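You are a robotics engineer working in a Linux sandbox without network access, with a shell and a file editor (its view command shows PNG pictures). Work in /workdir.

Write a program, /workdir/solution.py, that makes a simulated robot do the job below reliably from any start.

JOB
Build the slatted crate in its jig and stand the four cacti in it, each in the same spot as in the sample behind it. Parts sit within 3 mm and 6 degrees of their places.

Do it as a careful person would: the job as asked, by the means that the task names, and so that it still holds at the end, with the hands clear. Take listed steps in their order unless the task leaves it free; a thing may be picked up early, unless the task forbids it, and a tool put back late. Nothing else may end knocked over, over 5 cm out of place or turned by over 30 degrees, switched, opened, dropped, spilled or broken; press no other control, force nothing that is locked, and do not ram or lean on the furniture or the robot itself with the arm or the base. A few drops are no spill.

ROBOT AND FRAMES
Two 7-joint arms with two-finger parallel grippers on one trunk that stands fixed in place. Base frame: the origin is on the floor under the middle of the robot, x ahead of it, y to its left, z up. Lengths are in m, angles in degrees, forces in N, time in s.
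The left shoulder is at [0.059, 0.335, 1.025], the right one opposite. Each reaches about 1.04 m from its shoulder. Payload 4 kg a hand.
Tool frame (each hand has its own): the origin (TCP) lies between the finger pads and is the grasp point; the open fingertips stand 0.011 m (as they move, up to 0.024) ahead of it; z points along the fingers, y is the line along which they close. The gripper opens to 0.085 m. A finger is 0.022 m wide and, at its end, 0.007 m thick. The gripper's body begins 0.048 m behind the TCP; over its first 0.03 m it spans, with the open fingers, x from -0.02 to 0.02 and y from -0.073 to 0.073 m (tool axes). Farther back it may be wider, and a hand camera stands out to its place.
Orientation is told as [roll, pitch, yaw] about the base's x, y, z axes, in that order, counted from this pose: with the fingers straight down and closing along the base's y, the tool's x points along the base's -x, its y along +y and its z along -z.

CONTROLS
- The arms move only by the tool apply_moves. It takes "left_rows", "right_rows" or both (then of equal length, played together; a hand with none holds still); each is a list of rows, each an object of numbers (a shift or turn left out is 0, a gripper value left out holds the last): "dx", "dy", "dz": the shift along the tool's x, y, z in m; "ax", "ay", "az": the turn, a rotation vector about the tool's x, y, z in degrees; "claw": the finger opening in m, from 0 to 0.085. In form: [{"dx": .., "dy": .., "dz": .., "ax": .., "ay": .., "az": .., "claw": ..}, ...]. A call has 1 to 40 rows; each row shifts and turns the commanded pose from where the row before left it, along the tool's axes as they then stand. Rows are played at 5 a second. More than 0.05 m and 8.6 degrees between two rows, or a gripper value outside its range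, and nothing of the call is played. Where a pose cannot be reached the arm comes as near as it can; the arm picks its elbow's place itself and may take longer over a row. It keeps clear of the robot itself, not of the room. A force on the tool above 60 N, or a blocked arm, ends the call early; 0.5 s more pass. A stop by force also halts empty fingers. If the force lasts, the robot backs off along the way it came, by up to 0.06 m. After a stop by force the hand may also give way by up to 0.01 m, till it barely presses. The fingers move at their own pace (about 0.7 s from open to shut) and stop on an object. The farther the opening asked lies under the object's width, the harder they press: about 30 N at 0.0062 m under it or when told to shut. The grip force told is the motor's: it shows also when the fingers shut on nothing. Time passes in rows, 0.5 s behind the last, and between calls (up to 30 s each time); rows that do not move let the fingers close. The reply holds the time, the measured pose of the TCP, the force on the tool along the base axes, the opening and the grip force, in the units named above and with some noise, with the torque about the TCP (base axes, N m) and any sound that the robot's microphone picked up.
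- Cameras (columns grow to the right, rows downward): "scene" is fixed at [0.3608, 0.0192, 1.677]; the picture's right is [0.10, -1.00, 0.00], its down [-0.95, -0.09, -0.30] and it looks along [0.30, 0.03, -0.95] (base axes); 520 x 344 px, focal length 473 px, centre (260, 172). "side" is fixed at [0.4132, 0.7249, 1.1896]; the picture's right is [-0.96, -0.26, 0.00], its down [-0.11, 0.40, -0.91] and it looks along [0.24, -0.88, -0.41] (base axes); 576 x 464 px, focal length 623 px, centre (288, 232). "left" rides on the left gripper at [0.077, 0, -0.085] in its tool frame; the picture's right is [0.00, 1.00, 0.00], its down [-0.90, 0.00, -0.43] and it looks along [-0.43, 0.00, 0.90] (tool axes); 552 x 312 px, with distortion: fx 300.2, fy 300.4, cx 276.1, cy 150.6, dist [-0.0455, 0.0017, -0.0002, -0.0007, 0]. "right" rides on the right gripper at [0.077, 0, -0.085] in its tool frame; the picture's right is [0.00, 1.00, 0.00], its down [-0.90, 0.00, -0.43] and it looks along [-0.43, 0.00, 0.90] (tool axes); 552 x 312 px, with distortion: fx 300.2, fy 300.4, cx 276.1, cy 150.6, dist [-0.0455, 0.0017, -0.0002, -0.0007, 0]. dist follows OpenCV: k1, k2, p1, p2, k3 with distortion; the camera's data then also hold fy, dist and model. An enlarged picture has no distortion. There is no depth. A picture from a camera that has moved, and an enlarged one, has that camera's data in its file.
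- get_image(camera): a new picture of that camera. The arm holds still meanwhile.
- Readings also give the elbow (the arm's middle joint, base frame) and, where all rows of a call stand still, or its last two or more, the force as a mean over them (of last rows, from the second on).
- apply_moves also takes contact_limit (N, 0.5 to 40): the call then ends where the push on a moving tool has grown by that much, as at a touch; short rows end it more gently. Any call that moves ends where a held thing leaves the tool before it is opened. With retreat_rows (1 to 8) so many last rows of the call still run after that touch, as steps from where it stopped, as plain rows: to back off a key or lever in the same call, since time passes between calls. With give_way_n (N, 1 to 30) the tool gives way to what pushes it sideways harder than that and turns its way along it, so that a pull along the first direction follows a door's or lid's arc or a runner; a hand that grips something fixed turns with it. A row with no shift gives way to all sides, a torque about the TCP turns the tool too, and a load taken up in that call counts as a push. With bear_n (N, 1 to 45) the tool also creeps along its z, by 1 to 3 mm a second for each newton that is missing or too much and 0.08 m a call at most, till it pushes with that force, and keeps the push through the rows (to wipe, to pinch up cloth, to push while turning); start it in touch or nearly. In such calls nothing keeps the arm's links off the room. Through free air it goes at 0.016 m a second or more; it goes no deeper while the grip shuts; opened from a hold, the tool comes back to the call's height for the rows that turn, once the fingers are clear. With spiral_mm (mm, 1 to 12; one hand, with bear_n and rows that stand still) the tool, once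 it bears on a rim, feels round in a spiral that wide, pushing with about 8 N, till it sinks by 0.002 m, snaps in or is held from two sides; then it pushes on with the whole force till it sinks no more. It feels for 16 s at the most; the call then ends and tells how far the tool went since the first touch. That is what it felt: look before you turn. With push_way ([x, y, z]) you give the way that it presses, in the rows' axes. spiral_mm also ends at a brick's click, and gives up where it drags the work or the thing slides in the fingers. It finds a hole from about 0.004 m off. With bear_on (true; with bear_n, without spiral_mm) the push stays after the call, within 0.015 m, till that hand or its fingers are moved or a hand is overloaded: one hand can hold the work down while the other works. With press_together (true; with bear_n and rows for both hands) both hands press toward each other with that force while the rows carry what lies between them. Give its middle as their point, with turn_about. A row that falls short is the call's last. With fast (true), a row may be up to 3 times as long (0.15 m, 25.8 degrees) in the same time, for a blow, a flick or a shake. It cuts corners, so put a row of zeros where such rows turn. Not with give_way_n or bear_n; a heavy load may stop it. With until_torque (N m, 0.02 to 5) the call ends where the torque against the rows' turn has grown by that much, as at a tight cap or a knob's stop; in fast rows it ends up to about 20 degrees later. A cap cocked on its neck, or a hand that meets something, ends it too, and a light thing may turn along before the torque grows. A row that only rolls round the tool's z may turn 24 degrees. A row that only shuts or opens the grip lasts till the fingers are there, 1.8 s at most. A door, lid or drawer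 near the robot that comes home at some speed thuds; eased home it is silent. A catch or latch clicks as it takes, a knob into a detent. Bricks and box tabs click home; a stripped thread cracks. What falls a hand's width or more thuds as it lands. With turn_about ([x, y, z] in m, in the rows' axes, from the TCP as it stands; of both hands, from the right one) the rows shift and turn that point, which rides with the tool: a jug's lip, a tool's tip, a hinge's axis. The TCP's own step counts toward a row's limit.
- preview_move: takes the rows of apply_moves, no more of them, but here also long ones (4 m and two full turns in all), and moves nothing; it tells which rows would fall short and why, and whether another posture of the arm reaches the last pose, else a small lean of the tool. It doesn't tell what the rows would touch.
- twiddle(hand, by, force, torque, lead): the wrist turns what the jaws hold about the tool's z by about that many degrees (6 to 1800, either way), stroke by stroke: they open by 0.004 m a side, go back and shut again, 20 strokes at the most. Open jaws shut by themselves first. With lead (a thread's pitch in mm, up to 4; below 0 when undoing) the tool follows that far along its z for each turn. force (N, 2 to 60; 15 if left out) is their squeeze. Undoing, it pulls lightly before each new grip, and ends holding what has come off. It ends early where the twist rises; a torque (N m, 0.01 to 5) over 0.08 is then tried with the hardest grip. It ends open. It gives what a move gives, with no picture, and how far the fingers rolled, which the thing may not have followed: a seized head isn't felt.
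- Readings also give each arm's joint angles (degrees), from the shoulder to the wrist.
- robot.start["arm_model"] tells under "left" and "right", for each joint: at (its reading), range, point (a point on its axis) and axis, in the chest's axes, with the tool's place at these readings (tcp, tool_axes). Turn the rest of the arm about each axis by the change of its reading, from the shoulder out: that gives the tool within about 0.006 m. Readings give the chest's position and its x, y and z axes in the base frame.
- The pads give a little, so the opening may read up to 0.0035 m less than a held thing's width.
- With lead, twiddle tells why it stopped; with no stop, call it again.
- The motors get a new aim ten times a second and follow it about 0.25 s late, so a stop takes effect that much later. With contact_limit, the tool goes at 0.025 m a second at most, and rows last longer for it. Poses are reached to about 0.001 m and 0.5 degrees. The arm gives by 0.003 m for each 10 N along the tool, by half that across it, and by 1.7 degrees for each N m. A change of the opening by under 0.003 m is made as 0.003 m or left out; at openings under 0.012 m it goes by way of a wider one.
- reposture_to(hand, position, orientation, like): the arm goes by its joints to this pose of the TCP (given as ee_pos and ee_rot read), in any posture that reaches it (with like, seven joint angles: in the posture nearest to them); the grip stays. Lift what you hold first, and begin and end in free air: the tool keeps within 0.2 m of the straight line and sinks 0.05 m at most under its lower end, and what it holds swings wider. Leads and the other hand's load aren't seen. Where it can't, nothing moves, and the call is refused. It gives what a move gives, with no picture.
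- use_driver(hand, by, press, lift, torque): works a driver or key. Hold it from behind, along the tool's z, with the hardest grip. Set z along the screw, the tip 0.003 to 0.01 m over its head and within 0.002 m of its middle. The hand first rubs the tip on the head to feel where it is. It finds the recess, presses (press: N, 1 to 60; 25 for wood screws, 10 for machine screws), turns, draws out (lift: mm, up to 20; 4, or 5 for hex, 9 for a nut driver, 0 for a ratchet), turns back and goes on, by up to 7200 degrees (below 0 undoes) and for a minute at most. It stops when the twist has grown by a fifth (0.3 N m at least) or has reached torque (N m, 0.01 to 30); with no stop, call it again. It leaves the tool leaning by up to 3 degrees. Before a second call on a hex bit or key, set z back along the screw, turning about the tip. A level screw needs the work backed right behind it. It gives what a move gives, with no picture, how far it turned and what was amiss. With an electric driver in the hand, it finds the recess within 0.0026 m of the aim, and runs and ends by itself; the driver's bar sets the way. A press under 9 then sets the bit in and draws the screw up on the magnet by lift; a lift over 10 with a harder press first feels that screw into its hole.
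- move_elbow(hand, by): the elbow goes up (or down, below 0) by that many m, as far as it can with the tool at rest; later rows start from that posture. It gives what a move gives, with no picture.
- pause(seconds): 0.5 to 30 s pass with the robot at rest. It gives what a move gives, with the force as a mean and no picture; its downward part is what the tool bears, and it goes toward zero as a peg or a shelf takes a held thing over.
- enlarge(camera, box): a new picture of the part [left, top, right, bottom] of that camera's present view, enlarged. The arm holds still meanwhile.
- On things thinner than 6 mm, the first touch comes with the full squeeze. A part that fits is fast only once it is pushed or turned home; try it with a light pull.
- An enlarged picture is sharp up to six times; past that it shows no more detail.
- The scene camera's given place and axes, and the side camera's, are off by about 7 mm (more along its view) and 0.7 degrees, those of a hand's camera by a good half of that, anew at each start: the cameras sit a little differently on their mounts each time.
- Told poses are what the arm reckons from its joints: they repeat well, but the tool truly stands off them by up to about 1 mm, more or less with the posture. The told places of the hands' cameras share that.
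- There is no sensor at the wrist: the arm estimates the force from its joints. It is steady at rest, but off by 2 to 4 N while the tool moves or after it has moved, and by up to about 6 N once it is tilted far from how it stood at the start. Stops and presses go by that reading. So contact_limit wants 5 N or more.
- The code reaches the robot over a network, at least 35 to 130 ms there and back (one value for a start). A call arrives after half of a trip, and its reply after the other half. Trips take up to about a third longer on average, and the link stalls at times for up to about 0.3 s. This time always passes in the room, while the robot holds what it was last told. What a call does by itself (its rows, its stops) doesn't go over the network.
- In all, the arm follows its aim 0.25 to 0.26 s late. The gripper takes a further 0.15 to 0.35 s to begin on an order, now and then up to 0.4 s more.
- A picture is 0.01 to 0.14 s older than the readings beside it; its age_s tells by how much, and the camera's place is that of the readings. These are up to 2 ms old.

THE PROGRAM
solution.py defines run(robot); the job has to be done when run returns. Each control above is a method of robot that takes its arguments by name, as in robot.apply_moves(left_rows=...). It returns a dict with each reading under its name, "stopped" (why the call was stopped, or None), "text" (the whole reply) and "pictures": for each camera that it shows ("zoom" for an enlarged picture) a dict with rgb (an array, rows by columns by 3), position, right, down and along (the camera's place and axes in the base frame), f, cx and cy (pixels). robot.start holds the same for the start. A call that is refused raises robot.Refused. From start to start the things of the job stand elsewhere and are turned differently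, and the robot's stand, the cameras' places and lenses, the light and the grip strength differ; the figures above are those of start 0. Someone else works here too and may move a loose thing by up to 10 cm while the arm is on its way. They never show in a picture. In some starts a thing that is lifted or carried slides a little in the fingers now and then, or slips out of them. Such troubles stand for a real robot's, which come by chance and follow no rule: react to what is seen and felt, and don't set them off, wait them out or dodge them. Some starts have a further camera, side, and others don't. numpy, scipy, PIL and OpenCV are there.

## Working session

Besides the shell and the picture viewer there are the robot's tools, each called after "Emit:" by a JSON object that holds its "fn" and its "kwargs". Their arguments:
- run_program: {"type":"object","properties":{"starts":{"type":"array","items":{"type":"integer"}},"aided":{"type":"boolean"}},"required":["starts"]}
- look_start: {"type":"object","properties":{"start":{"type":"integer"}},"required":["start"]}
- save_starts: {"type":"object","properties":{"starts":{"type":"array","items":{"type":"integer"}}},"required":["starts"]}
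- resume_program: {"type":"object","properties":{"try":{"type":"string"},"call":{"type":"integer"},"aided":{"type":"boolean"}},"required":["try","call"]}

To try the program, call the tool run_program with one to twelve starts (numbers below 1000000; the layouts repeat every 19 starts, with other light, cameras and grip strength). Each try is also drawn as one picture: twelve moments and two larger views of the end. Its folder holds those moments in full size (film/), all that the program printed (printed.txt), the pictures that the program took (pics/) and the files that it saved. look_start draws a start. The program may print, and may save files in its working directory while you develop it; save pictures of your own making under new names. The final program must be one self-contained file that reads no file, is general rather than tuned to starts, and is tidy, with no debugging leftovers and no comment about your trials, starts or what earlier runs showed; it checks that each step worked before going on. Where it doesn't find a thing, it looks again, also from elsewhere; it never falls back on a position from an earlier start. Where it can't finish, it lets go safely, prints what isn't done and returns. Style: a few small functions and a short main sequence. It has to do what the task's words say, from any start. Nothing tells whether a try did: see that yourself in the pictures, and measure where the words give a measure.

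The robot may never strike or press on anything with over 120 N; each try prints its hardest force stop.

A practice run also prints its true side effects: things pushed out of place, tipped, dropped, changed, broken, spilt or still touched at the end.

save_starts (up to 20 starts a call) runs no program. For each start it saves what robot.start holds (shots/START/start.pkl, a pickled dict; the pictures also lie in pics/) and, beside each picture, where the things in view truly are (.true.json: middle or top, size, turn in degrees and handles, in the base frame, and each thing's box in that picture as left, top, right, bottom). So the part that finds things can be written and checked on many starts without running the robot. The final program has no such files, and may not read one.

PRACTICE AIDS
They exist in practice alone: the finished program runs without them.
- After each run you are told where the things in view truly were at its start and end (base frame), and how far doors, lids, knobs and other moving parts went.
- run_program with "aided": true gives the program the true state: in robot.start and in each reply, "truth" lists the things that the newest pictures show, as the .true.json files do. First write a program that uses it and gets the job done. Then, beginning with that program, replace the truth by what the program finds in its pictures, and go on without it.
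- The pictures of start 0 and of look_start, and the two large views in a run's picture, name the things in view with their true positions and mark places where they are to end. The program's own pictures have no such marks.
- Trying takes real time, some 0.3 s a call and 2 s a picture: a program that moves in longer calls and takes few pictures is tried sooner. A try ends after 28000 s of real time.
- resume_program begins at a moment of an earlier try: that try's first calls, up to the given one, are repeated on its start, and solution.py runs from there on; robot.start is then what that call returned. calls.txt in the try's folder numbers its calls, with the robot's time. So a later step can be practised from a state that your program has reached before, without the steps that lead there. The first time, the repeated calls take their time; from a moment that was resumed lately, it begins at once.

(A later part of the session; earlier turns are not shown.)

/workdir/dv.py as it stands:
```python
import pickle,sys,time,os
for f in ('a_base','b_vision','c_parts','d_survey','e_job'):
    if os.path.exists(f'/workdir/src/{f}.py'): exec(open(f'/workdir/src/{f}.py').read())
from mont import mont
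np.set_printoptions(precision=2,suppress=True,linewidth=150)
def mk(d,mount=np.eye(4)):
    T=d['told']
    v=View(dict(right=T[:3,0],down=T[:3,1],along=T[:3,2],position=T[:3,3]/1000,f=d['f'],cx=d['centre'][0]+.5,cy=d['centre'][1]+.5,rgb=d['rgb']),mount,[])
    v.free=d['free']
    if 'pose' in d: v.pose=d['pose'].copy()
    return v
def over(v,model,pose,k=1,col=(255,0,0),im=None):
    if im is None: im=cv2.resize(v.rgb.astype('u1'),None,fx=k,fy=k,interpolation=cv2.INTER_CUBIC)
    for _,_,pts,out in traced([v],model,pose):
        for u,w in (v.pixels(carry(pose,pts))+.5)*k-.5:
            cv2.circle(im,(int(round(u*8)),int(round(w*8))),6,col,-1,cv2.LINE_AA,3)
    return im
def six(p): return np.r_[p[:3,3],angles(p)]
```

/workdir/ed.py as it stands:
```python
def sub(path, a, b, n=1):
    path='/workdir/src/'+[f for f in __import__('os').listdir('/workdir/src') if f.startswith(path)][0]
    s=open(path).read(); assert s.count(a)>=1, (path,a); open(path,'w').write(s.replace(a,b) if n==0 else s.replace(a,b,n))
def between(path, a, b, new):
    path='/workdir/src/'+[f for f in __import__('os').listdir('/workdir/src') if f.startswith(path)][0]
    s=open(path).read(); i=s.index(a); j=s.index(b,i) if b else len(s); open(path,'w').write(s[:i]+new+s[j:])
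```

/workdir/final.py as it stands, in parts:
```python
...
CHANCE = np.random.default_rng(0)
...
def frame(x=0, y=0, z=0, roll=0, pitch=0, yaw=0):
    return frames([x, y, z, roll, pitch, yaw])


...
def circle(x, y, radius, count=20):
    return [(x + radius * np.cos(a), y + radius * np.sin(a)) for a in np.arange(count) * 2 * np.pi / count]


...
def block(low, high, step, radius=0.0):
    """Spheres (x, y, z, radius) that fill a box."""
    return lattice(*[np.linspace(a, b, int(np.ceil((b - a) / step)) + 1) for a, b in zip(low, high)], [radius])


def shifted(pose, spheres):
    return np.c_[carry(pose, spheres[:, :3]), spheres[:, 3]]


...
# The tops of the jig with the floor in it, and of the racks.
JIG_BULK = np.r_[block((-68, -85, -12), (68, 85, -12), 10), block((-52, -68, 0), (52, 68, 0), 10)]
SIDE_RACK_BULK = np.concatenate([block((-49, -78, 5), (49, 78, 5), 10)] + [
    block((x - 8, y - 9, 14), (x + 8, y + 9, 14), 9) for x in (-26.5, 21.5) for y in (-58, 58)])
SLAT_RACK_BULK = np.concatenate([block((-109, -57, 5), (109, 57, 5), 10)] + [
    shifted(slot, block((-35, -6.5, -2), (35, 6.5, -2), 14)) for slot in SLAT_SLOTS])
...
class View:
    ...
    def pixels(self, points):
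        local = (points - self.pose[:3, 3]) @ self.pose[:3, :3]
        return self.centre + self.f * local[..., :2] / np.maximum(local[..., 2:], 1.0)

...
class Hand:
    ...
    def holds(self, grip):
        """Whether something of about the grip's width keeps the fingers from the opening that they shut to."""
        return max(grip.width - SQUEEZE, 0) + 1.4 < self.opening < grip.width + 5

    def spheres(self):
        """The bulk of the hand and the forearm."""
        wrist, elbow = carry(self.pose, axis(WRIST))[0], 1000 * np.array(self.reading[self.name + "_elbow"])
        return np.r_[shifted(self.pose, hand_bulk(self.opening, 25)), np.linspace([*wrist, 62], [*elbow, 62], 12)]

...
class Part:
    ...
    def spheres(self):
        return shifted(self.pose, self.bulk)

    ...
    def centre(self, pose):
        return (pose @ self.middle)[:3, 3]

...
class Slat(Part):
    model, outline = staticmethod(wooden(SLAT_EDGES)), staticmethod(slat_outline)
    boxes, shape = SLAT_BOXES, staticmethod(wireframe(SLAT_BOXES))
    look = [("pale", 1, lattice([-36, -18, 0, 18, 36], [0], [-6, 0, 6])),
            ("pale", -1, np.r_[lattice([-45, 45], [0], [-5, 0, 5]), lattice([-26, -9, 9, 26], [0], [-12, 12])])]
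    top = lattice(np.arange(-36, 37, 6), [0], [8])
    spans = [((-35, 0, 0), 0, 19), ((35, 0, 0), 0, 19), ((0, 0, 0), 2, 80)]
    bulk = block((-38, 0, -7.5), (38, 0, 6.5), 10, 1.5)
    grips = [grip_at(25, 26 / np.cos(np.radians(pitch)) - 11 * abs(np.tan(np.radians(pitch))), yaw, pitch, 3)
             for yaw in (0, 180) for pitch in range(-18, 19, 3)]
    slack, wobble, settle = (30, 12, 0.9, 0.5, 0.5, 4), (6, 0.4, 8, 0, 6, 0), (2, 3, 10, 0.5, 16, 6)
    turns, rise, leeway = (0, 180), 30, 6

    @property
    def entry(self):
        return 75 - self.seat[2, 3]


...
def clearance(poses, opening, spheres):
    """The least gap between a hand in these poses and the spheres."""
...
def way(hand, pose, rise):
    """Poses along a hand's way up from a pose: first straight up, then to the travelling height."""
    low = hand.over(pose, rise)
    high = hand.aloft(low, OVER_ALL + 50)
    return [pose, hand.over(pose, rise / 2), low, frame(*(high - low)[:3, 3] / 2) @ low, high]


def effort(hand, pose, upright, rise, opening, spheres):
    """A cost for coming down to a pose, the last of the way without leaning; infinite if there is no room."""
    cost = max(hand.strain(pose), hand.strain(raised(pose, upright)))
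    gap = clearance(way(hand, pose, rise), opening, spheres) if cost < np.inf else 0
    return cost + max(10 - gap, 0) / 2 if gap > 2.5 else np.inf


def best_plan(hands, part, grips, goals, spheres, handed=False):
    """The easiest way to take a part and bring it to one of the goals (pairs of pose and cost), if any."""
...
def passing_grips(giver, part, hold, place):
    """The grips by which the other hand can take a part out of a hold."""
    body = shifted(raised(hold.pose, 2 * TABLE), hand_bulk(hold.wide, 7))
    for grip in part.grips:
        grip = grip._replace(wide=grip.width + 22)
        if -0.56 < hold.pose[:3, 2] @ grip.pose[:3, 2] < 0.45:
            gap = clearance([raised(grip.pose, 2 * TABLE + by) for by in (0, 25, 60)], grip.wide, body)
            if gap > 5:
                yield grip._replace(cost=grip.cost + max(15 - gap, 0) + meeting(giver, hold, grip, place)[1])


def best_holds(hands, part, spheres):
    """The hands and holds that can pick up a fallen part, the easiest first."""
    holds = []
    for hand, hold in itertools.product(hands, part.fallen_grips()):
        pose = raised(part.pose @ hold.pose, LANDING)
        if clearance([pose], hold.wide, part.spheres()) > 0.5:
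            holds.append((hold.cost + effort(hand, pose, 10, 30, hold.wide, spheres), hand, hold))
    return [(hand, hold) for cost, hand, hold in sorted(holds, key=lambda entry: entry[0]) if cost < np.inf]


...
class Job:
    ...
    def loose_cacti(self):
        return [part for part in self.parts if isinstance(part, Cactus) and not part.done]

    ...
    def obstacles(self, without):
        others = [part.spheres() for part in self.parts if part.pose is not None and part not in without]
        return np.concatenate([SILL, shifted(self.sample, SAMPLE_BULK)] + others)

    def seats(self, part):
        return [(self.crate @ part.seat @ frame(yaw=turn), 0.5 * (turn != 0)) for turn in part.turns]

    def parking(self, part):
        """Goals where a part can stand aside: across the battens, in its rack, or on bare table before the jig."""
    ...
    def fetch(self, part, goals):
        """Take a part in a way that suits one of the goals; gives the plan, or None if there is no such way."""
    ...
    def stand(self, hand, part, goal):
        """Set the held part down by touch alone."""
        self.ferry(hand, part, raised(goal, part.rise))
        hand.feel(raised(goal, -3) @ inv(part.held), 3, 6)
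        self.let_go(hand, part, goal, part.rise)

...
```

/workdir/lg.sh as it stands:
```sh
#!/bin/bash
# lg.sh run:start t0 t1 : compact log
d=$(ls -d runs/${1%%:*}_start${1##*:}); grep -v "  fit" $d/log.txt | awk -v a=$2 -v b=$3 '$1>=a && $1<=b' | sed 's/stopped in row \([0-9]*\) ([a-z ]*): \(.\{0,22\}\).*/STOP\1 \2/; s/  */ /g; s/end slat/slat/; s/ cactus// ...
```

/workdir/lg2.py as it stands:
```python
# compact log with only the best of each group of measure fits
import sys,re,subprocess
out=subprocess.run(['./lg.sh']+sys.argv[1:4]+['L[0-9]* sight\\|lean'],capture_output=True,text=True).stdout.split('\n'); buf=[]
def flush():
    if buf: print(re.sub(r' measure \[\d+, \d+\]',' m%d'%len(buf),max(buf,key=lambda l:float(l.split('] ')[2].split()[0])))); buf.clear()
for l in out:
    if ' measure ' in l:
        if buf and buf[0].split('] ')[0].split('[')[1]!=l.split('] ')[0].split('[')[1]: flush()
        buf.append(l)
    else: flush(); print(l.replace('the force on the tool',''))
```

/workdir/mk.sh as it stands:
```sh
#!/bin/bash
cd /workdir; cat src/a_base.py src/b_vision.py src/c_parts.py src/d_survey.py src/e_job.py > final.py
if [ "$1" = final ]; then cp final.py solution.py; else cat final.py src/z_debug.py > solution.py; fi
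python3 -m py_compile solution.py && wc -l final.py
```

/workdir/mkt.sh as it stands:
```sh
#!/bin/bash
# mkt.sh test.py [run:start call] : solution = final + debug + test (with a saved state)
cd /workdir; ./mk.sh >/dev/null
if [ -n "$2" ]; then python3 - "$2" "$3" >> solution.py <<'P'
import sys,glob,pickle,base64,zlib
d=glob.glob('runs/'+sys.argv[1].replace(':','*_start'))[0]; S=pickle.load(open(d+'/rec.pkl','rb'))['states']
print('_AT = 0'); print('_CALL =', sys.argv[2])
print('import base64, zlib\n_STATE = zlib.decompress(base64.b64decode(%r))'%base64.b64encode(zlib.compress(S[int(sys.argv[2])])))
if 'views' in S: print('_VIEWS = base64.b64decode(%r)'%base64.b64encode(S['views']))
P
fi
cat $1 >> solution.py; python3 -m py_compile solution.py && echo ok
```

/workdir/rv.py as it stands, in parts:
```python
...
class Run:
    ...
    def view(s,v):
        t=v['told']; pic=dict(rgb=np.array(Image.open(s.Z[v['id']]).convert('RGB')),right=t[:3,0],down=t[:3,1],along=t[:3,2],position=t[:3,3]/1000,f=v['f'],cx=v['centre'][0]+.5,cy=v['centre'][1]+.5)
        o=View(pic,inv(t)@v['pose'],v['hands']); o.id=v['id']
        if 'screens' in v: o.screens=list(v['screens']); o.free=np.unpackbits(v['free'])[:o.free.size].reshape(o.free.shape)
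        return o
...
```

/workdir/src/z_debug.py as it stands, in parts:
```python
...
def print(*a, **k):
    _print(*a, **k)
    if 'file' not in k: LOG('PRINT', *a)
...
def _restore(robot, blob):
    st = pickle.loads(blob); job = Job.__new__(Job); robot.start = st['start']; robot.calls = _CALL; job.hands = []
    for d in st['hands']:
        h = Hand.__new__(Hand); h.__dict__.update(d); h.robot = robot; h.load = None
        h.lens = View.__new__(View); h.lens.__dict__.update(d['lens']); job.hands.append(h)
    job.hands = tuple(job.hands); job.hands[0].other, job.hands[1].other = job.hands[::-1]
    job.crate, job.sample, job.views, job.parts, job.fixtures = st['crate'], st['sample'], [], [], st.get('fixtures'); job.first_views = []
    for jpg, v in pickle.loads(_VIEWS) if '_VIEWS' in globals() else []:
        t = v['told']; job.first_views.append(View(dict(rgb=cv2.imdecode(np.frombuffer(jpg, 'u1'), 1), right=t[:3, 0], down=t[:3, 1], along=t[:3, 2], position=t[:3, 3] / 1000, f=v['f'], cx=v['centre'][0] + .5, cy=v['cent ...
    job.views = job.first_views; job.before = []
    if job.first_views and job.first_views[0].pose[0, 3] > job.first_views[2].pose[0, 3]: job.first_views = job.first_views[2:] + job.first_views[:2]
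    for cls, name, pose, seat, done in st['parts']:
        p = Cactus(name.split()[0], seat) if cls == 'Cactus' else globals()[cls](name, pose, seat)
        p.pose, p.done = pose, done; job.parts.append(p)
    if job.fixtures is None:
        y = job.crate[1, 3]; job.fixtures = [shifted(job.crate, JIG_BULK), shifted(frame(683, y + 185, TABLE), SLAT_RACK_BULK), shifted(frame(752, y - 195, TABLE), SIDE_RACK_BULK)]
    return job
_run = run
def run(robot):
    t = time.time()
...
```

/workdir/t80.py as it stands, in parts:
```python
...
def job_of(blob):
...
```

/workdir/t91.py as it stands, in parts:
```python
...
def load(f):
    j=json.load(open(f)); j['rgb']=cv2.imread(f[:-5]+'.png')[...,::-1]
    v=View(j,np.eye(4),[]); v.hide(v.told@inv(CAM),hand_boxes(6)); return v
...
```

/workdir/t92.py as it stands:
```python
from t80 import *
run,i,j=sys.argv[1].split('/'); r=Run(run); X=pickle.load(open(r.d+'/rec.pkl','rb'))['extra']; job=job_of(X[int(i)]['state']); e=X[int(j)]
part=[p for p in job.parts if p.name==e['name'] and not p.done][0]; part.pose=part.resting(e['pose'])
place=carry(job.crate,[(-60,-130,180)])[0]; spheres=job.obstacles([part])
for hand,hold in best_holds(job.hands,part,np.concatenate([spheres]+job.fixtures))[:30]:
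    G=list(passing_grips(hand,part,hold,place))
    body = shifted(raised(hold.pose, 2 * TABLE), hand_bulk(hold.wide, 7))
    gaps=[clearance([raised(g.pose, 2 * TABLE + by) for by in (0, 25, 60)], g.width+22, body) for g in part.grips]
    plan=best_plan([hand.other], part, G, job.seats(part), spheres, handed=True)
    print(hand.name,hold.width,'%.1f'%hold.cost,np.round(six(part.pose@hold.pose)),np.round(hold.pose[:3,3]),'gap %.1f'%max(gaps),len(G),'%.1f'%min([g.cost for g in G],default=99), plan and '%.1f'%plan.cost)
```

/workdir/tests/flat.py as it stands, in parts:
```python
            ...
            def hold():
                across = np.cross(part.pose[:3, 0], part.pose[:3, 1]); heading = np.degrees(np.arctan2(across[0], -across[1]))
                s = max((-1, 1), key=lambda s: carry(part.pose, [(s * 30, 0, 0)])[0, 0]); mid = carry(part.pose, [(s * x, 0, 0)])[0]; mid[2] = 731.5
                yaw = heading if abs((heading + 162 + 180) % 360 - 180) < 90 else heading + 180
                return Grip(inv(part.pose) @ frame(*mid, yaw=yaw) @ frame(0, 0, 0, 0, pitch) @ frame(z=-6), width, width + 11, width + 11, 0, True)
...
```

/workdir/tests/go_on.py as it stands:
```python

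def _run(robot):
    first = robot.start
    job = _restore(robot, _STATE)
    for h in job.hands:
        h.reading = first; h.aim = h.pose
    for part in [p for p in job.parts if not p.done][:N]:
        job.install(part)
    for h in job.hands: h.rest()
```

```bash
cd /workdir && python3 lg2.py 059:59 1170 1620 | sed 's/the held thing left th/LEFT/' | cut -c1-170 | head -64
```

```text
 1185 state 741 slat
 1185 rescue right w 19 [678.4 -187.4 729. 0 0 -162.6] meet [646.3 -122. 922. -44.6 -0.5 169.2] [617.5 -119.3 927.8 43.4 11.6 178.3] 0.6s
 1200 L0 look_ov [748] slat d [2.8 0.5 0 0 0 0 ] 0.98 [647.9 -197.3 734.6 86.9 1.6 -162.7] true [646. -199. 731.] top 733 yaw -72.0 tilt 90
 1200 L1 look_ov [748] slat d [-0.9 -0.2 -1.2 -1. 0.8 0 ] 0.97 [647. -197.5 733.4 87.6 0.6 -162.7] true [646. -199. 731.] top 733 yaw -72.0 tilt 90
 1204 #750 r 8 [681.4 -186.5 753.2] F [0.0, 0.7, 3.9] w 30.0 g 0.8 
 1207 #752 r [683.5 -186.5 756.5] F [0.9, 2.9, 3.6] w 10.9 g 0.1 
 1208 #753 r [682.3 -185.4 757.1] F [-2.1, 2.0, 2.3] w 30.0 g 0.0 
 1211 #755 r [682.4 -186.4 756.6] F [0.7, 0.4, 1.5] w 10.9 g 0.3 
 1213 #756 r [681.3 -186.5 755.1] F [-0.9, 1.4, -1.8] w 29.7 g 0.1 
 1214 PRINT slat: the fingers did not get hold of it
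 1241 leads X0 [('d slat', [0.646, -0.202, 0.731], 90)]
 1268 fallen fallen X1 slat [647.2 -200. 732.5] mid [645.5 -200.4 735. ] tilt 94 true [646. -202. 731.] tilt 90 0.90
 1292 state 808 slat
 1292 rescue right w 80 [644.7 -197.1 717. 0 -12. -75.5] meet [622.8 -110.3 911.6 -8.1 -52.8 103.9] [617.5 -119.3 927.8 -53.2 3.5 -1.2] 4.6s
 1309 L10 look_ov [815] slat d [-1.7 2.9 0 0 0 1.8] 0.86 [643.8 -197.5 735. -94.2 1.6 -163.8] true [646. -202. 731.] top 733 yaw -76.0 tilt 90
 1309 L11 look_ov [815] slat d [0.3 -0.3 -0.5 0.3 0.1 0 ] 0.88 [644.1 -197.8 734.5 -94.5 1.5 -163.8] true [646. -202. 731.] top 733 yaw -76.0 tilt 90
 1313 #817 r 8 [642. -189.7 742.3] F [-0.8, 1.4, 2.9] w 85.1 g 0.3 
 1316 #819 r [642.4 -188.4 747.6] F [-2.5, 2.6, 8.6] w 69.7 g 3.7 
 1318 #820 r [642.3 -188.3 747.1] F [-0.3, 1.0, 0.1] w 84.8 g 0.0 
 1320 #822 r [643. -189. 747.] F [1.1, 1.6, 2.8] w 72.5 g 1.0 
 1322 #823 r [643. -188.9 747.3] F [0.2, 1.5, -1.7] w 85.1 g 0.2 
 1324 PRINT slat: the fingers did not get hold of it
 1348 leads X2 [('d slat', [0.648, -0.202, 0.731], 90)]
 1375 fallen fallen X3 slat [647.8 -200.6 732.5] mid [647.3 -200.9 734.4] tilt 87 true [648. -202. 731.] tilt 90 0.89
 1399 state 875 slat
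 1399 rescue right w 19 [681.2 -192.2 728.6 0 0 -165.5] meet [646.3 -121.9 921.9 -44.6 -0.5 169.2] [617.5 -119.3 927.8 43.4 11.4 178.4] 0.6s
 1414 L20 look_ov [882] slat d [2.9 0.4 0 0 0 0.2] 0.97 [650.1 -200.5 734.4 -86.8 -1.3 14.6] true [648. -202. 731.] top 733 yaw -179.0 tilt 90
 1414 L21 look_ov [882] slat d [-0.6 -0.1 -0.8 -0.9 0.6 0 ] 0.96 [649.5 -200.6 733.6 -87.6 -0.5 14.6] true [648. -202. 731.] top 733 yaw -179.0 tilt 90
 1418 #884 r 8 [682.9 -191.5 757.8] F [0.0, 1.1, 0.8] w 30.0 g 0.0 STOP11  
 1421 #886 r [682.9 -191.5 757.7] F [0.2, 2.0, 0.2] w 10.9 g 0.2 
 1422 #887 r [683. -191.6 757.8] F [0.2, 2.5, 0.3] w 30.0 g 0.0 
 1425 #889 r [683.2 -191.7 760. ] F [1.1, 2.0, -1.2] w 10.9 g 0.0 
 1426 #890 r [683.2 -191.7 760. ] F [1.1, 2.1, -1.1] w 30.0 g 0.0 
 1428 PRINT slat: the fingers did not get hold of it
 1455 leads X4 [('d slat', [0.648, -0.202, 0.731], 90)]
 1482 fallen fallen X5 slat [648.4 -199.8 733.1] mid [647.4 -200.6 734.2] tilt 86 true [648. -202. 731.] tilt 90 0.89
 1506 state 942 slat
 1506 rescue right w 19 [681.2 -191.9 728.4 0 0 -165.5] meet [646.3 -121.9 921.8 -44.3 -0.4 169.2] [617.5 -119.3 927.8 43.1 11.5 178.3] 0.5s
 1520 L30 look_ov [949] slat d [2.4 0 0 0 0 0.3] 0.96 [649.8 -200.6 734.2 -86.4 -1.3 14.7] true [648. -202. 731.] top 733 yaw -179.0 tilt 90
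 1520 L31 look_ov [949] slat d [-0.7 -0.1 -0.9 -0.8 0.6 0 ] 0.96 [649.1 -200.7 733.3 -87. -0.5 14.7] true [648. -202. 731.] top 733 yaw -179.0 tilt 90
 1524 #951 r 8 [684. -191.3 758.1] F [0.0, 0.8, -0.5] w 30.0 g 0.3 STOP11  
 1527 #953 r [684. -191.2 758. ] F [0.9, 0.7, -1.6] w 11.2 g 0.0 
 1529 #954 r [684.1 -191.2 758.1] F [0.2, 2.1, -1.0] w 30.0 g 0.1 
 1531 #956 r [684. -191.2 760. ] F [-0.2, 1.8, -2.2] w 11.2 g 0.1 
 1533 #957 r [684. -191.2 760. ] F [-0.1, 1.8, -2.2] w 30.0 g 0.0 
 1534 PRINT slat: the fingers did not get hold of it
 1561 leads X6 [('d slat', [0.648, -0.202, 0.731], 90)]
 1588 fallen fallen X7 slat [647.6 -200.1 733. ] mid [647.2 -200.8 734.6] tilt 87 true [648. -202. 731.] tilt 90 0.89
 1612 state 1009 slat
 1612 rescue right w 19 [681.1 -192.2 728.6 0 0 -165.7] meet [646.3 -121.8 921.8 -44.4 -0.5 169.2] [617.5 -119.3 927.8 43.2 11.3 178.6] 0.6s
```

```bash
cd /workdir && cat t73.py | head -30; cat t81.py; ls runs/059_start59/pics | head; grep -n "882\|883" runs/059_start59/calls.txt | head -3
```

```text
# offline cases for fallen parts: name, views, before views (or None), truth entry
from rv import *
def cases(only=None):
    out=[]
    for run in ['023:3','024:1','024:16','026:7','039:110','040:33']+[l.strip() for l in open('fallen_runs.txt')]:
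        r=Run(run); X=pickle.load(open(r.d+'/rec.pkl','rb'))['extra']; prev=[]
        for i,e in enumerate(X):
            key=e['name'].split()[0] if 'cactus' in e['name'] else e['name']
            T=[x for x in e['truth'] if key in x['name']]
            new=[x for x in T if all(norm(np.subtract(x['centre'],y['centre']))>0.004 for y in prev)]
            prev=prev+e['truth'] if run[:3] in('023','040') else []
            if 'place' in e: near=e['place']
            elif 'spot' in e: near=e['spot']
            else: near=e['crate'][:3,3]
            if not (new or T): continue
            t=min(new or T,key=lambda x:norm(1000*np.array(x['centre'][:2])-near[:2]))
            if run=='024:16': t=max(T,key=lambda x:x['tilt'])
            if run=='039:110' and i>0: continue
            if run=='040:33' and i==0: t=dict(centre=[.685,-.023,.753],tilt=0,yaw=-77)
            tag='%s/%d'%(run,i)
            if only and not any(tag.startswith(o) for o in only): continue
            out.append((tag,e['name'],r,e.get('zoom',e['views']),e.get('before'),t))
    return out
def make(name):
    return Side('side',None,frame()) if name=='side' else Slat('end slat',None,frame()) if 'slat' in name else Cactus(name.split()[0],frame())
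def centre(part,pose):
    return carry(pose,[(0,-6.5,-34)] if isinstance(part,Side) else [(0,0,0)] if part.flat else [(0,0,(part.bulk[:,2]+part.bulk[:,3]).max()/2)])[0]
if __name__=='__main__':
    ims=[]
    for tag,name,r,vs,bs,t in cases(sys.argv[1:]):
# draw recorded fallen fits: t81.py run:start X...
from t73 import *
r=Run(sys.argv[1]); X=pickle.load(open(r.d+'/rec.pkl','rb'))['extra']; ims=[]
for i in sys.argv[2:]:
    e=X[int(i)]; part=make(e['name'])
    for v in e['views']:
        v=r.view(v); v.rgb=v.rgb*(0.6+0.4*v.free[...,None]); ims.append(draw(v,part.shape,[e['pose']],1.1,9))
mont(ims,'v/a.png',3,1)
1002_zoom.json
1002_zoom.png
1004_zoom.json
1004_zoom.png
1006_zoom.json
1006_zoom.png
1008_zoom.json
1008_zoom.png
1015_zoom.json
1015_zoom.png
882:882 1413.9 s enlarge
883:883 1415.3 s apply_moves
1179:1179 1882.7 s apply_moves
```

```bash
cd /workdir && cat rv.py | head -50; cat > t93.py <<'E'
from t80 import *
r=Run('059:59'); R=pickle.load(open(r.d+'/rec.pkl','rb')); X=R['extra']; job=job_of(X[2]['state']); e=X[3]
print([ (f[:,:3].min(0),f[:,:3].max(0)) for f in job.fixtures])
ims=[]
for v in [R['rec'][20]['views'][0], e['views'][2], e['views'][1]]:
    v=r.view(v); im=cv2.resize(v.rgb.astype('u1'),None,fx=1.5,fy=1.5).copy()
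    for p in v.pixels(job.fixtures[2][:,:3]): cv2.circle(im,tuple(int(x) for x in (p+.5)*1.5),2,(255,0,0),-1)
    ims.append(im)
cv2.imwrite('v/a.png',np.vstack(ims)[...,::-1])
E
python3 t93.py
```

```text
# rebuild views of a recorded run for offline tests
import glob,pickle,numpy as np,cv2
from PIL import Image
from dv import *
class Run:
    def __init__(s,name):
        s.d=glob.glob('runs/'+name.replace(':','*_start'))[0]; D=pickle.load(open(s.d+'/rec.pkl','rb')); s.rec=D['rec']; s.fits=D['fits']
        s.Z=__import__("zoomidx").zooms(s.d)
    def view(s,v):
        t=v['told']; pic=dict(rgb=np.array(Image.open(s.Z[v['id']]).convert('RGB')),right=t[:3,0],down=t[:3,1],along=t[:3,2],position=t[:3,3]/1000,f=v['f'],cx=v['centre'][0]+.5,cy=v['centre'][1]+.5)
        o=View(pic,inv(t)@v['pose'],v['hands']); o.id=v['id']
        if 'screens' in v: o.screens=list(v['screens']); o.free=np.unpackbits(v['free'])[:o.free.size].reshape(o.free.shape)
        return o
    def views(s,i): return [s.view(v) for v in s.rec[i]['views']]
def draw(view,model,poses,k=1.5,r=9):
    im=cv2.resize(view.rgb.astype(np.uint8),None,fx=k,fy=k,interpolation=cv2.INTER_CUBIC)
    for pose,c in zip(poses,[(255,0,0),(0,60,255),(255,255,0)]):
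        for _,_,pts,_ in traced([view],model,pose):
            for u,w in (view.pixels(carry(pose,pts))+.5)*k-.5: cv2.circle(im,(int(u*8),int(w*8)),r,c,-1,cv2.LINE_AA,3)
    return im
def six(p): return np.round(np.r_[p[:3,3],angles(p)],1)
import json
def raw(r,i,ref):
    """view of zoom id i, taken by the same hand as the recorded view ref (k: 0 left, 1 right)"""
    v,k=ref; J=json.load(open(r.Z[i][:-4]+'.json')); J['rgb']=np.array(Image.open(r.Z[i]).convert('RGB'))
    o=View(J,inv(v['told'])@v['pose'],[]); cam=inv(v['hands'][0][0])@v['told']
    o=View(J,inv(v['told'])@v['pose'],[(o.told@inv(cam),6)]); o.id=i; return o
def sample_views(r):
    ids=sorted(r.Z); R=[R for R in r.rec[:6] if R['name']=='marks' and R['spread'][0]==14][-1]
    k=ids.index(R['views'][1]['id'])
    return [raw(r,ids[k+1+j],(R['views'][j],j)) for j in (0,1)]
[(array([609.5 , -74.32, 735.76]), array([745.53,  95.7 , 747.81])), (array([574.17, 138.63, 735.  ]), array([793.07, 254.37, 742.5 ])), (array([ 699.78, -261.66,  735.  ]), array([ 799.09, -104.84,  744.  ]))]
```

View /workdir/v/a.png

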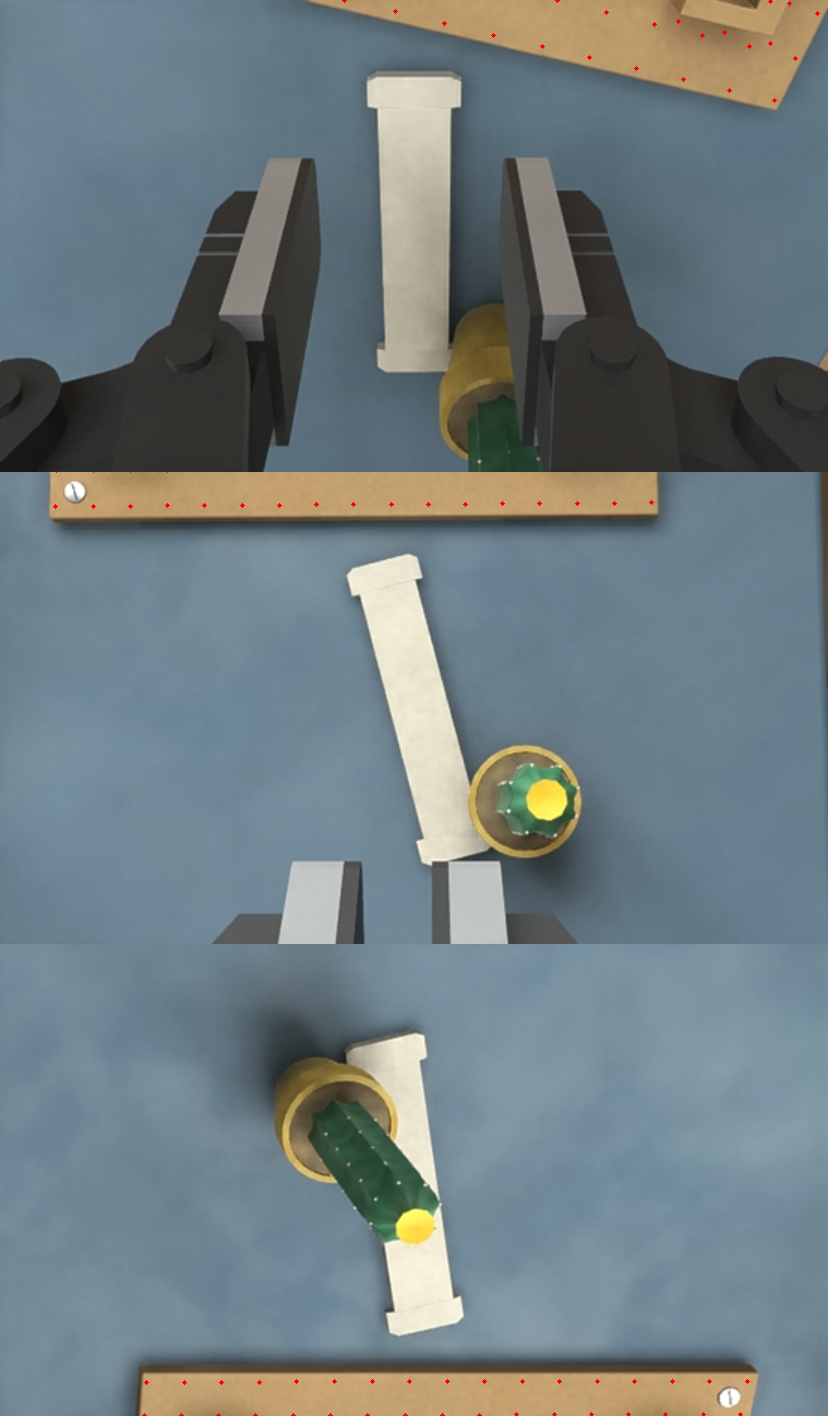

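```bash
cd /workdir && grep -n "def clear_the_way" -A 18 src/e_job.py; cat > t94.py <<'E'
from t80 import *
r=Run('059:59'); R=pickle.load(open(r.d+'/rec.pkl','rb')); X=R['extra']; job=job_of(X[2]['state']); e=X[2]
ims=[]
for v,c in zip(e['scan'][:2],(1,2)):
    v=r.view(v); k=2.2; im=cv2.resize(v.rgb.astype('u1'),None,fx=k,fy=k,interpolation=cv2.INTER_CUBIC).copy()
    for f in job.fixtures:
      for p in v.pixels(f[:,:3]): cv2.circle(im,tuple(int(x) for x in (p+.5)*k),1,(255,0,0),-1)
    ims.append(im)
cv2.imwrite('v/a.png',np.vstack(ims)[...,::-1])
E
python3 t94.py
```

```text
278:    def clear_the_way(self, part):
279-        """Stand aside a cactus that is in the way, or the part itself to take it anew; or take a twin first."""
280-        cacti = [cactus for cactus in self.loose_cacti() if cactus.pose is not None]
281-        plans = (best_plan(self.hands, part, part.grips, goals, self.obstacles([part] + cacti))
282-                 for goals in (self.seats(part), self.parking(part)))
283-        for wish in filter(None, plans):
284-            poses = way(wish.hand, part.pose @ wish.grip.pose, part.rise) + [wish.goal @ wish.grip.pose]
285-            gaps = {cactus: clearance(poses, wish.grip.wide, cactus.spheres()) for cactus in cacti} | {part: 3}
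286-            for cactus in sorted(cacti, key=gaps.get):
287-                plan = self.fetch(cactus, self.parking(cactus)) if gaps[cactus] <= 3 else None
288-                if plan:
289-                    return self.stand(plan.hand, cactus, plan.goal)
290-        spares = [twin for twin in self.twins(part) if not twin.done and not twin.misses]
291-        if not spares or len(part.misses) < 2:
292-            raise Lost(part, "there is no room to take it")
293-        return part.swap(spares[-1])
294-
295-    def fetch(self, part, goals):
296-        """Take a part in a way that suits one of the goals; gives the plan, or None if there is no such way."""
```

View /workdir/v/a.png

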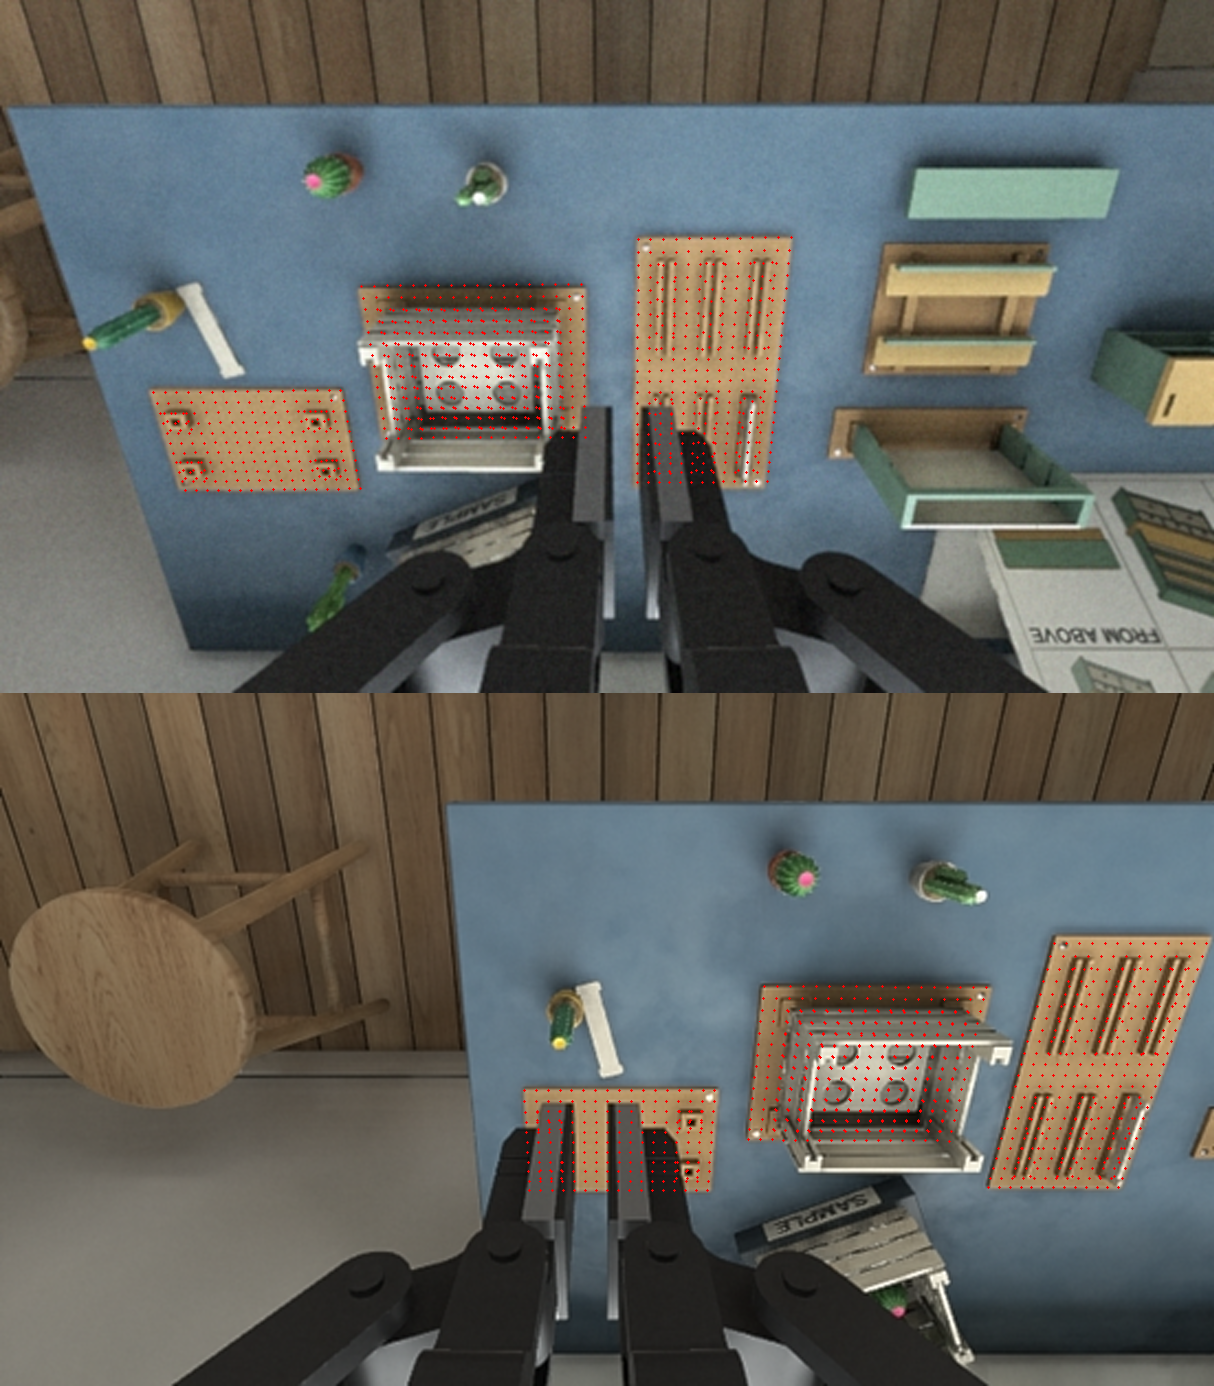

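```bash
cd /workdir && python3 - <<'E'
from ed import *
sub('a',"block((-68, -85, -12), (68, 85, -12), 10)","block((-70, -87, -12), (70, 87, -12), 8)")
sub('a',"block((-49, -78, 5), (49, 78, 5), 10)","block((-52, -81, 5), (52, 81, 5), 8)")
sub('a',"block((-109, -57, 5), (109, 57, 5), 10)","block((-112, -60, 5), (112, 60, 5), 8)")
sub('c',"spans = [((-35, 0, 0), 0, 19), ((35, 0, 0), 0, 19), ((0, 0, 0), 2, 80)]","spans = [((x, 0, 0), 0, width) for x, width in ((-35, 19), (35, 19), (-27, 17), (27, 17))] + [((0, 0, 0), 2, 80)]")
sub('e','''    for grip in part.grips:
        grip = grip._replace(wide=grip.width + 22)
''','''    for grip, shift in itertools.product(part.grips, (0, -8, 8) if part.flat else (0,)):
        grip = grip._replace(pose=frame(shift) @ grip.pose, wide=grip.width + 22, cost=grip.cost + abs(shift))
''')
sub('e','''"""The hands and holds that can pick up a fallen part, the easiest first."""''','''"""The hands and holds that can pick up a fallen part: the easiest first, but less strictly so after misses."""''')
sub('e','''            holds.append((hold.cost + effort(hand, pose, 10, 30, hold.wide, spheres), hand, hold))
''','''            cost = hold.cost + effort(hand, pose, 10, 30, hold.wide, spheres)
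            holds.append((cost + 2 * len(part.misses) * CHANCE.random(), hand, hold))
''')
between('e','    def clear_the_way(','        spares = [twin','''    def in_the_way(self, part):
        """The loose cacti that crowd a part, the worst first; a cactus may itself have to be taken anew."""
        cacti = [cactus for cactus in self.loose_cacti() if cactus.pose is not None]
        plans = (best_plan(self.hands, part, part.grips, goals, self.obstacles([part] + cacti))
                 for goals in (self.seats(part), self.parking(part)))
        for wish in filter(None, plans):
            poses = way(wish.hand, part.pose @ wish.grip.pose, part.rise) + [wish.goal @ wish.grip.pose]
            gaps = {cactus: clearance(poses, wish.grip.wide, cactus.spheres()) for cactus in cacti} | {part: 3}
            yield from (cactus for cactus in sorted(cacti, key=gaps.get) if gaps[cactus] <= 3)
        gaps = {cactus: norm(cactus.centre(cactus.pose) - part.centre(part.pose)) for cactus in cacti}
        yield from (cactus for cactus in sorted(cacti, key=gaps.get) if part.tilt > 20 and 0 < gaps[cactus] < 100)

    def clear_the_way(self, part):
        """Stand aside a cactus that is in the way of a part; or else take a twin of the part first."""
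        for cactus in self.in_the_way(part):
            plan = self.fetch(cactus, self.parking(cactus))
            if plan:
                return self.stand(plan.hand, cactus, plan.goal)
''')
sub('z',"""    if job.fixtures is None:""","""    job.fixtures = _regrow(job.fixtures)
    if job.fixtures is None:""")
sub('z',"_run = run\n","""def _regrow(fx):
    if fx is None or len(fx[0]) == len(JIG_BULK): return fx
    old = [np.r_[block((-68, -85, -12), (68, 85, -12), 10)], block((-109, -57, 5), (109, 57, 5), 10), block((-49, -78, 5), (49, 78, 5), 10)]; out = []
    for f, o, n in zip(fx, old, (JIG_BULK, SLAT_RACK_BULK, SIDE_RACK_BULK)):
        a, b = o[:, :3], f[:len(o), :3]; R = Rotation.align_vectors(b - b.mean(0), a - a.mean(0))[0].as_matrix(); T = np.eye(4); T[:3, :3] = R; T[:3, 3] = b.mean(0) - R @ a.mean(0); out.append(shifted(T, n))
    return out
_run = run
""")
E
./mk.sh; awk 'length>120' final.py; sed -n '/^def _regrow/,/^    return out/p' src/z_debug.py >> t80r.py; sed -i 's/^place=carry/exec(open("t80r.py").read()); job.fixtures=_regrow(job.fixtures)\nplace=carry/' t92.py; time python3 t92.py 055:59/2/3 | head -12;  python3 t92.py 059:59/2/3 | head -12
```

```text
1646 final.py
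right 17 0.0 [ 671. -190.  729.    0.    0. -163.] [-27.  -7.  -0.] gap 1.6 6 17.2 18.0
right 19 0.0 [ 678. -187.  729.    0.    0. -163.] [-35.  -7.  -0.] gap 6.7 20 9.1 9.9
right 17 1.5 [ 679. -187.  729.    0.   12. -163.] [-35.  -7.  -0.] gap 0.0 0 99.0 None
right 17 1.5 [ 663. -192.  729.    0.  -12. -163.] [-19.  -6.  -0.] gap 0.0 4 17.1 18.6
right 19 1.5 [ 670. -190.  729.    0.  -12. -163.] [-27.  -6.  -0.] gap 5.9 22 9.2 11.0
right 19 1.5 [ 686. -185.  729.    0.   12. -163.] [-43.  -7.  -0.] gap 3.9 8 13.1 13.9
right 17 3.5 [ 664. -192.  729.    0.    0. -163.] [-20.  -6.  -0.] gap 0.0 0 99.0 None
right 19 3.5 [ 672. -190.  729.    0.    0. -163.] [-28.  -6.  -0.] gap 2.8 6 16.1 16.9
right 19 2.2 [ 679. -188.  729.    9.    0. -163.] [-35.  -6.  -1.] gap 5.6 18 10.4 11.2
right 17 2.2 [ 671. -191.  729.    9.    0. -163.] [-27.  -6.  -1.] gap 0.0 2 18.3 19.0
right 17 2.2 [ 670. -189.  729.   -9.    0. -163.] [-27.  -6.   1.] gap 2.9 8 14.7 15.4
right 17 3.5 [ 678. -188.  729.    0.    0. -163.] [-34.  -7.  -0.] gap 5.6 18 10.1 10.9
right 17 0.0 [ 673. -194.  728.    0.    0. -166.] [27.  7. -0.] gap 1.5 6 17.4 17.6
right 19 0.0 [ 681. -192.  729.    0.    0. -166.] [35.  7. -0.] gap 6.5 20 9.2 9.5
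right 17 1.5 [ 681. -192.  729.    0.   12. -166.] [35.  7. -0.] gap 0.0 0 99.0 None
right 17 1.5 [ 665. -196.  729.    0.  -12. -166.] [19.  6. -0.] gap 0.0 4 17.4 18.1
right 19 1.5 [ 673. -194.  729.    0.  -12. -166.] [27.  6. -0.] gap 5.6 22 9.5 10.5
right 17 3.5 [ 667. -196.  728.    0.    0. -166.] [20.  6. -0.] gap 0.0 0 99.0 None
right 19 1.5 [ 689. -190.  729.    0.   12. -166.] [43.  7. -0.] gap 3.7 8 13.4 13.8
right 19 3.5 [ 674. -194.  729.    0.    0. -166.] [28.  6. -0.] gap 2.7 6 16.3 16.6
right 19 2.2 [ 681. -193.  729.    9.    0. -166.] [35.  6. -1.] gap 5.4 18 10.6 10.9
right 17 2.2 [ 673. -193.  729.   -9.    0. -166.] [27.  6.  1.] gap 2.8 8 14.8 15.0
right 17 2.2 [ 674. -195.  729.    9.    0. -166.] [27.  6. -1.] gap 0.0 2 18.5 18.7
right 17 3.5 [ 680. -192.  728.    0.    0. -166.] [34.  7. -0.] gap 5.5 16 10.2 10.5
real	0m31.438s
user	0m31.428s
sys	0m0.071s
```

```bash
cd /workdir && ./mkt.sh tests/go_on.py 055:59 731; echo "N=2" >> solution.py
```

```text
ok
```

Emit:
{"fn": "resume_program", "kwargs": {"try": "055_start59", "call": 731, "aided": true}}

```text
start 59: the program ran to its end; ended at 1628 s after 261 calls; force stops 0; side effects: none; picture: runs/060_start59/film.png
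truly, at the start (base frame, m): slatted crate side middle [0.726, -0.185, 0.769], turned -90.0 degrees; slatted crate side middle [0.774, -0.185, 0.769], turned -90.0 degrees; eared end slat middle [0.626, 0.231, 0.744], turned -90.0 degrees; eared end slat middle [0.626, 0.195, 0.744], turned -90.0 degrees; eared end slat middle [0.626, 0.159, 0.744], turned -90.0 degrees; eared end slat middle [0.74, 0.231, 0.744], turned -90.0 degrees; eared end slat middle [0.74, 0.195, 0.744], turned -90.0 degrees; eared end slat middle [0.74, 0.159, 0.744], turned -90.0 degrees; big potted barrel cactus middle [0.522, -0.072, 0.76], turned -165.0 degrees; big potted cluster cactus middle [0.744, 0.125, 0.77], turned -147.0 degrees; big potted saguaro cactus middle [0.869, -0.12, 0.777], turned -65.0 degrees; big potted column cactus middle [0.623, -0.227, 0.772], turned 62.0 degrees; dresser cornice middle [0.537, 0.4, 0.739], turned -90.0 degrees; dresser shelf middle [0.601, 0.385, 0.748], turned -90.0 degrees; dresser shelf middle [0.659, 0.385, 0.748], turned -90.0 degrees; plate rack middle [0.74, 0.385, 0.787], turned -90.0 degrees
truly, at the end (base frame, m): slatted crate side middle [0.634, 0.01, 0.773], turned 90.0 degrees; slatted crate side middle [0.722, 0.01, 0.773], turned -90.0 degrees; eared end slat middle [0.678, -0.048, 0.795], turned 90.0 degrees; eared end slat middle [0.678, -0.047, 0.776], turned -90.0 degrees; eared end slat middle [0.678, -0.047, 0.757], turned -90.0 degrees; eared end slat middle [0.679, 0.068, 0.795], turned -90.0 degrees; eared end slat middle [0.678, 0.068, 0.776], turned -90.0 degrees; eared end slat middle [0.678, 0.068, 0.757], turned -90.0 degrees; big potted barrel cactus middle [0.522, -0.072, 0.76], turned -165.0 degrees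; big potted cluster cactus middle [0.529, 0.031, 0.77], turned -152.0 degrees; big potted saguaro cactus middle [0.869, -0.12, 0.777], turned -65.0 degrees; big potted column cactus middle [0.624, -0.229, 0.772], turned 65.0 degrees; dresser cornice middle [0.537, 0.4, 0.739], turned -90.0 degrees; dresser shelf middle [0.601, 0.385, 0.748], turned -90.0 degrees; dresser shelf middle [0.659, 0.385, 0.748], turned -90.0 degrees; plate rack middle [0.74, 0.385, 0.787], turned -90.0 degrees
end slat: it slipped out of the fingers
end slat: it slipped out of the fingers
end slat: it is not where it was seen
```

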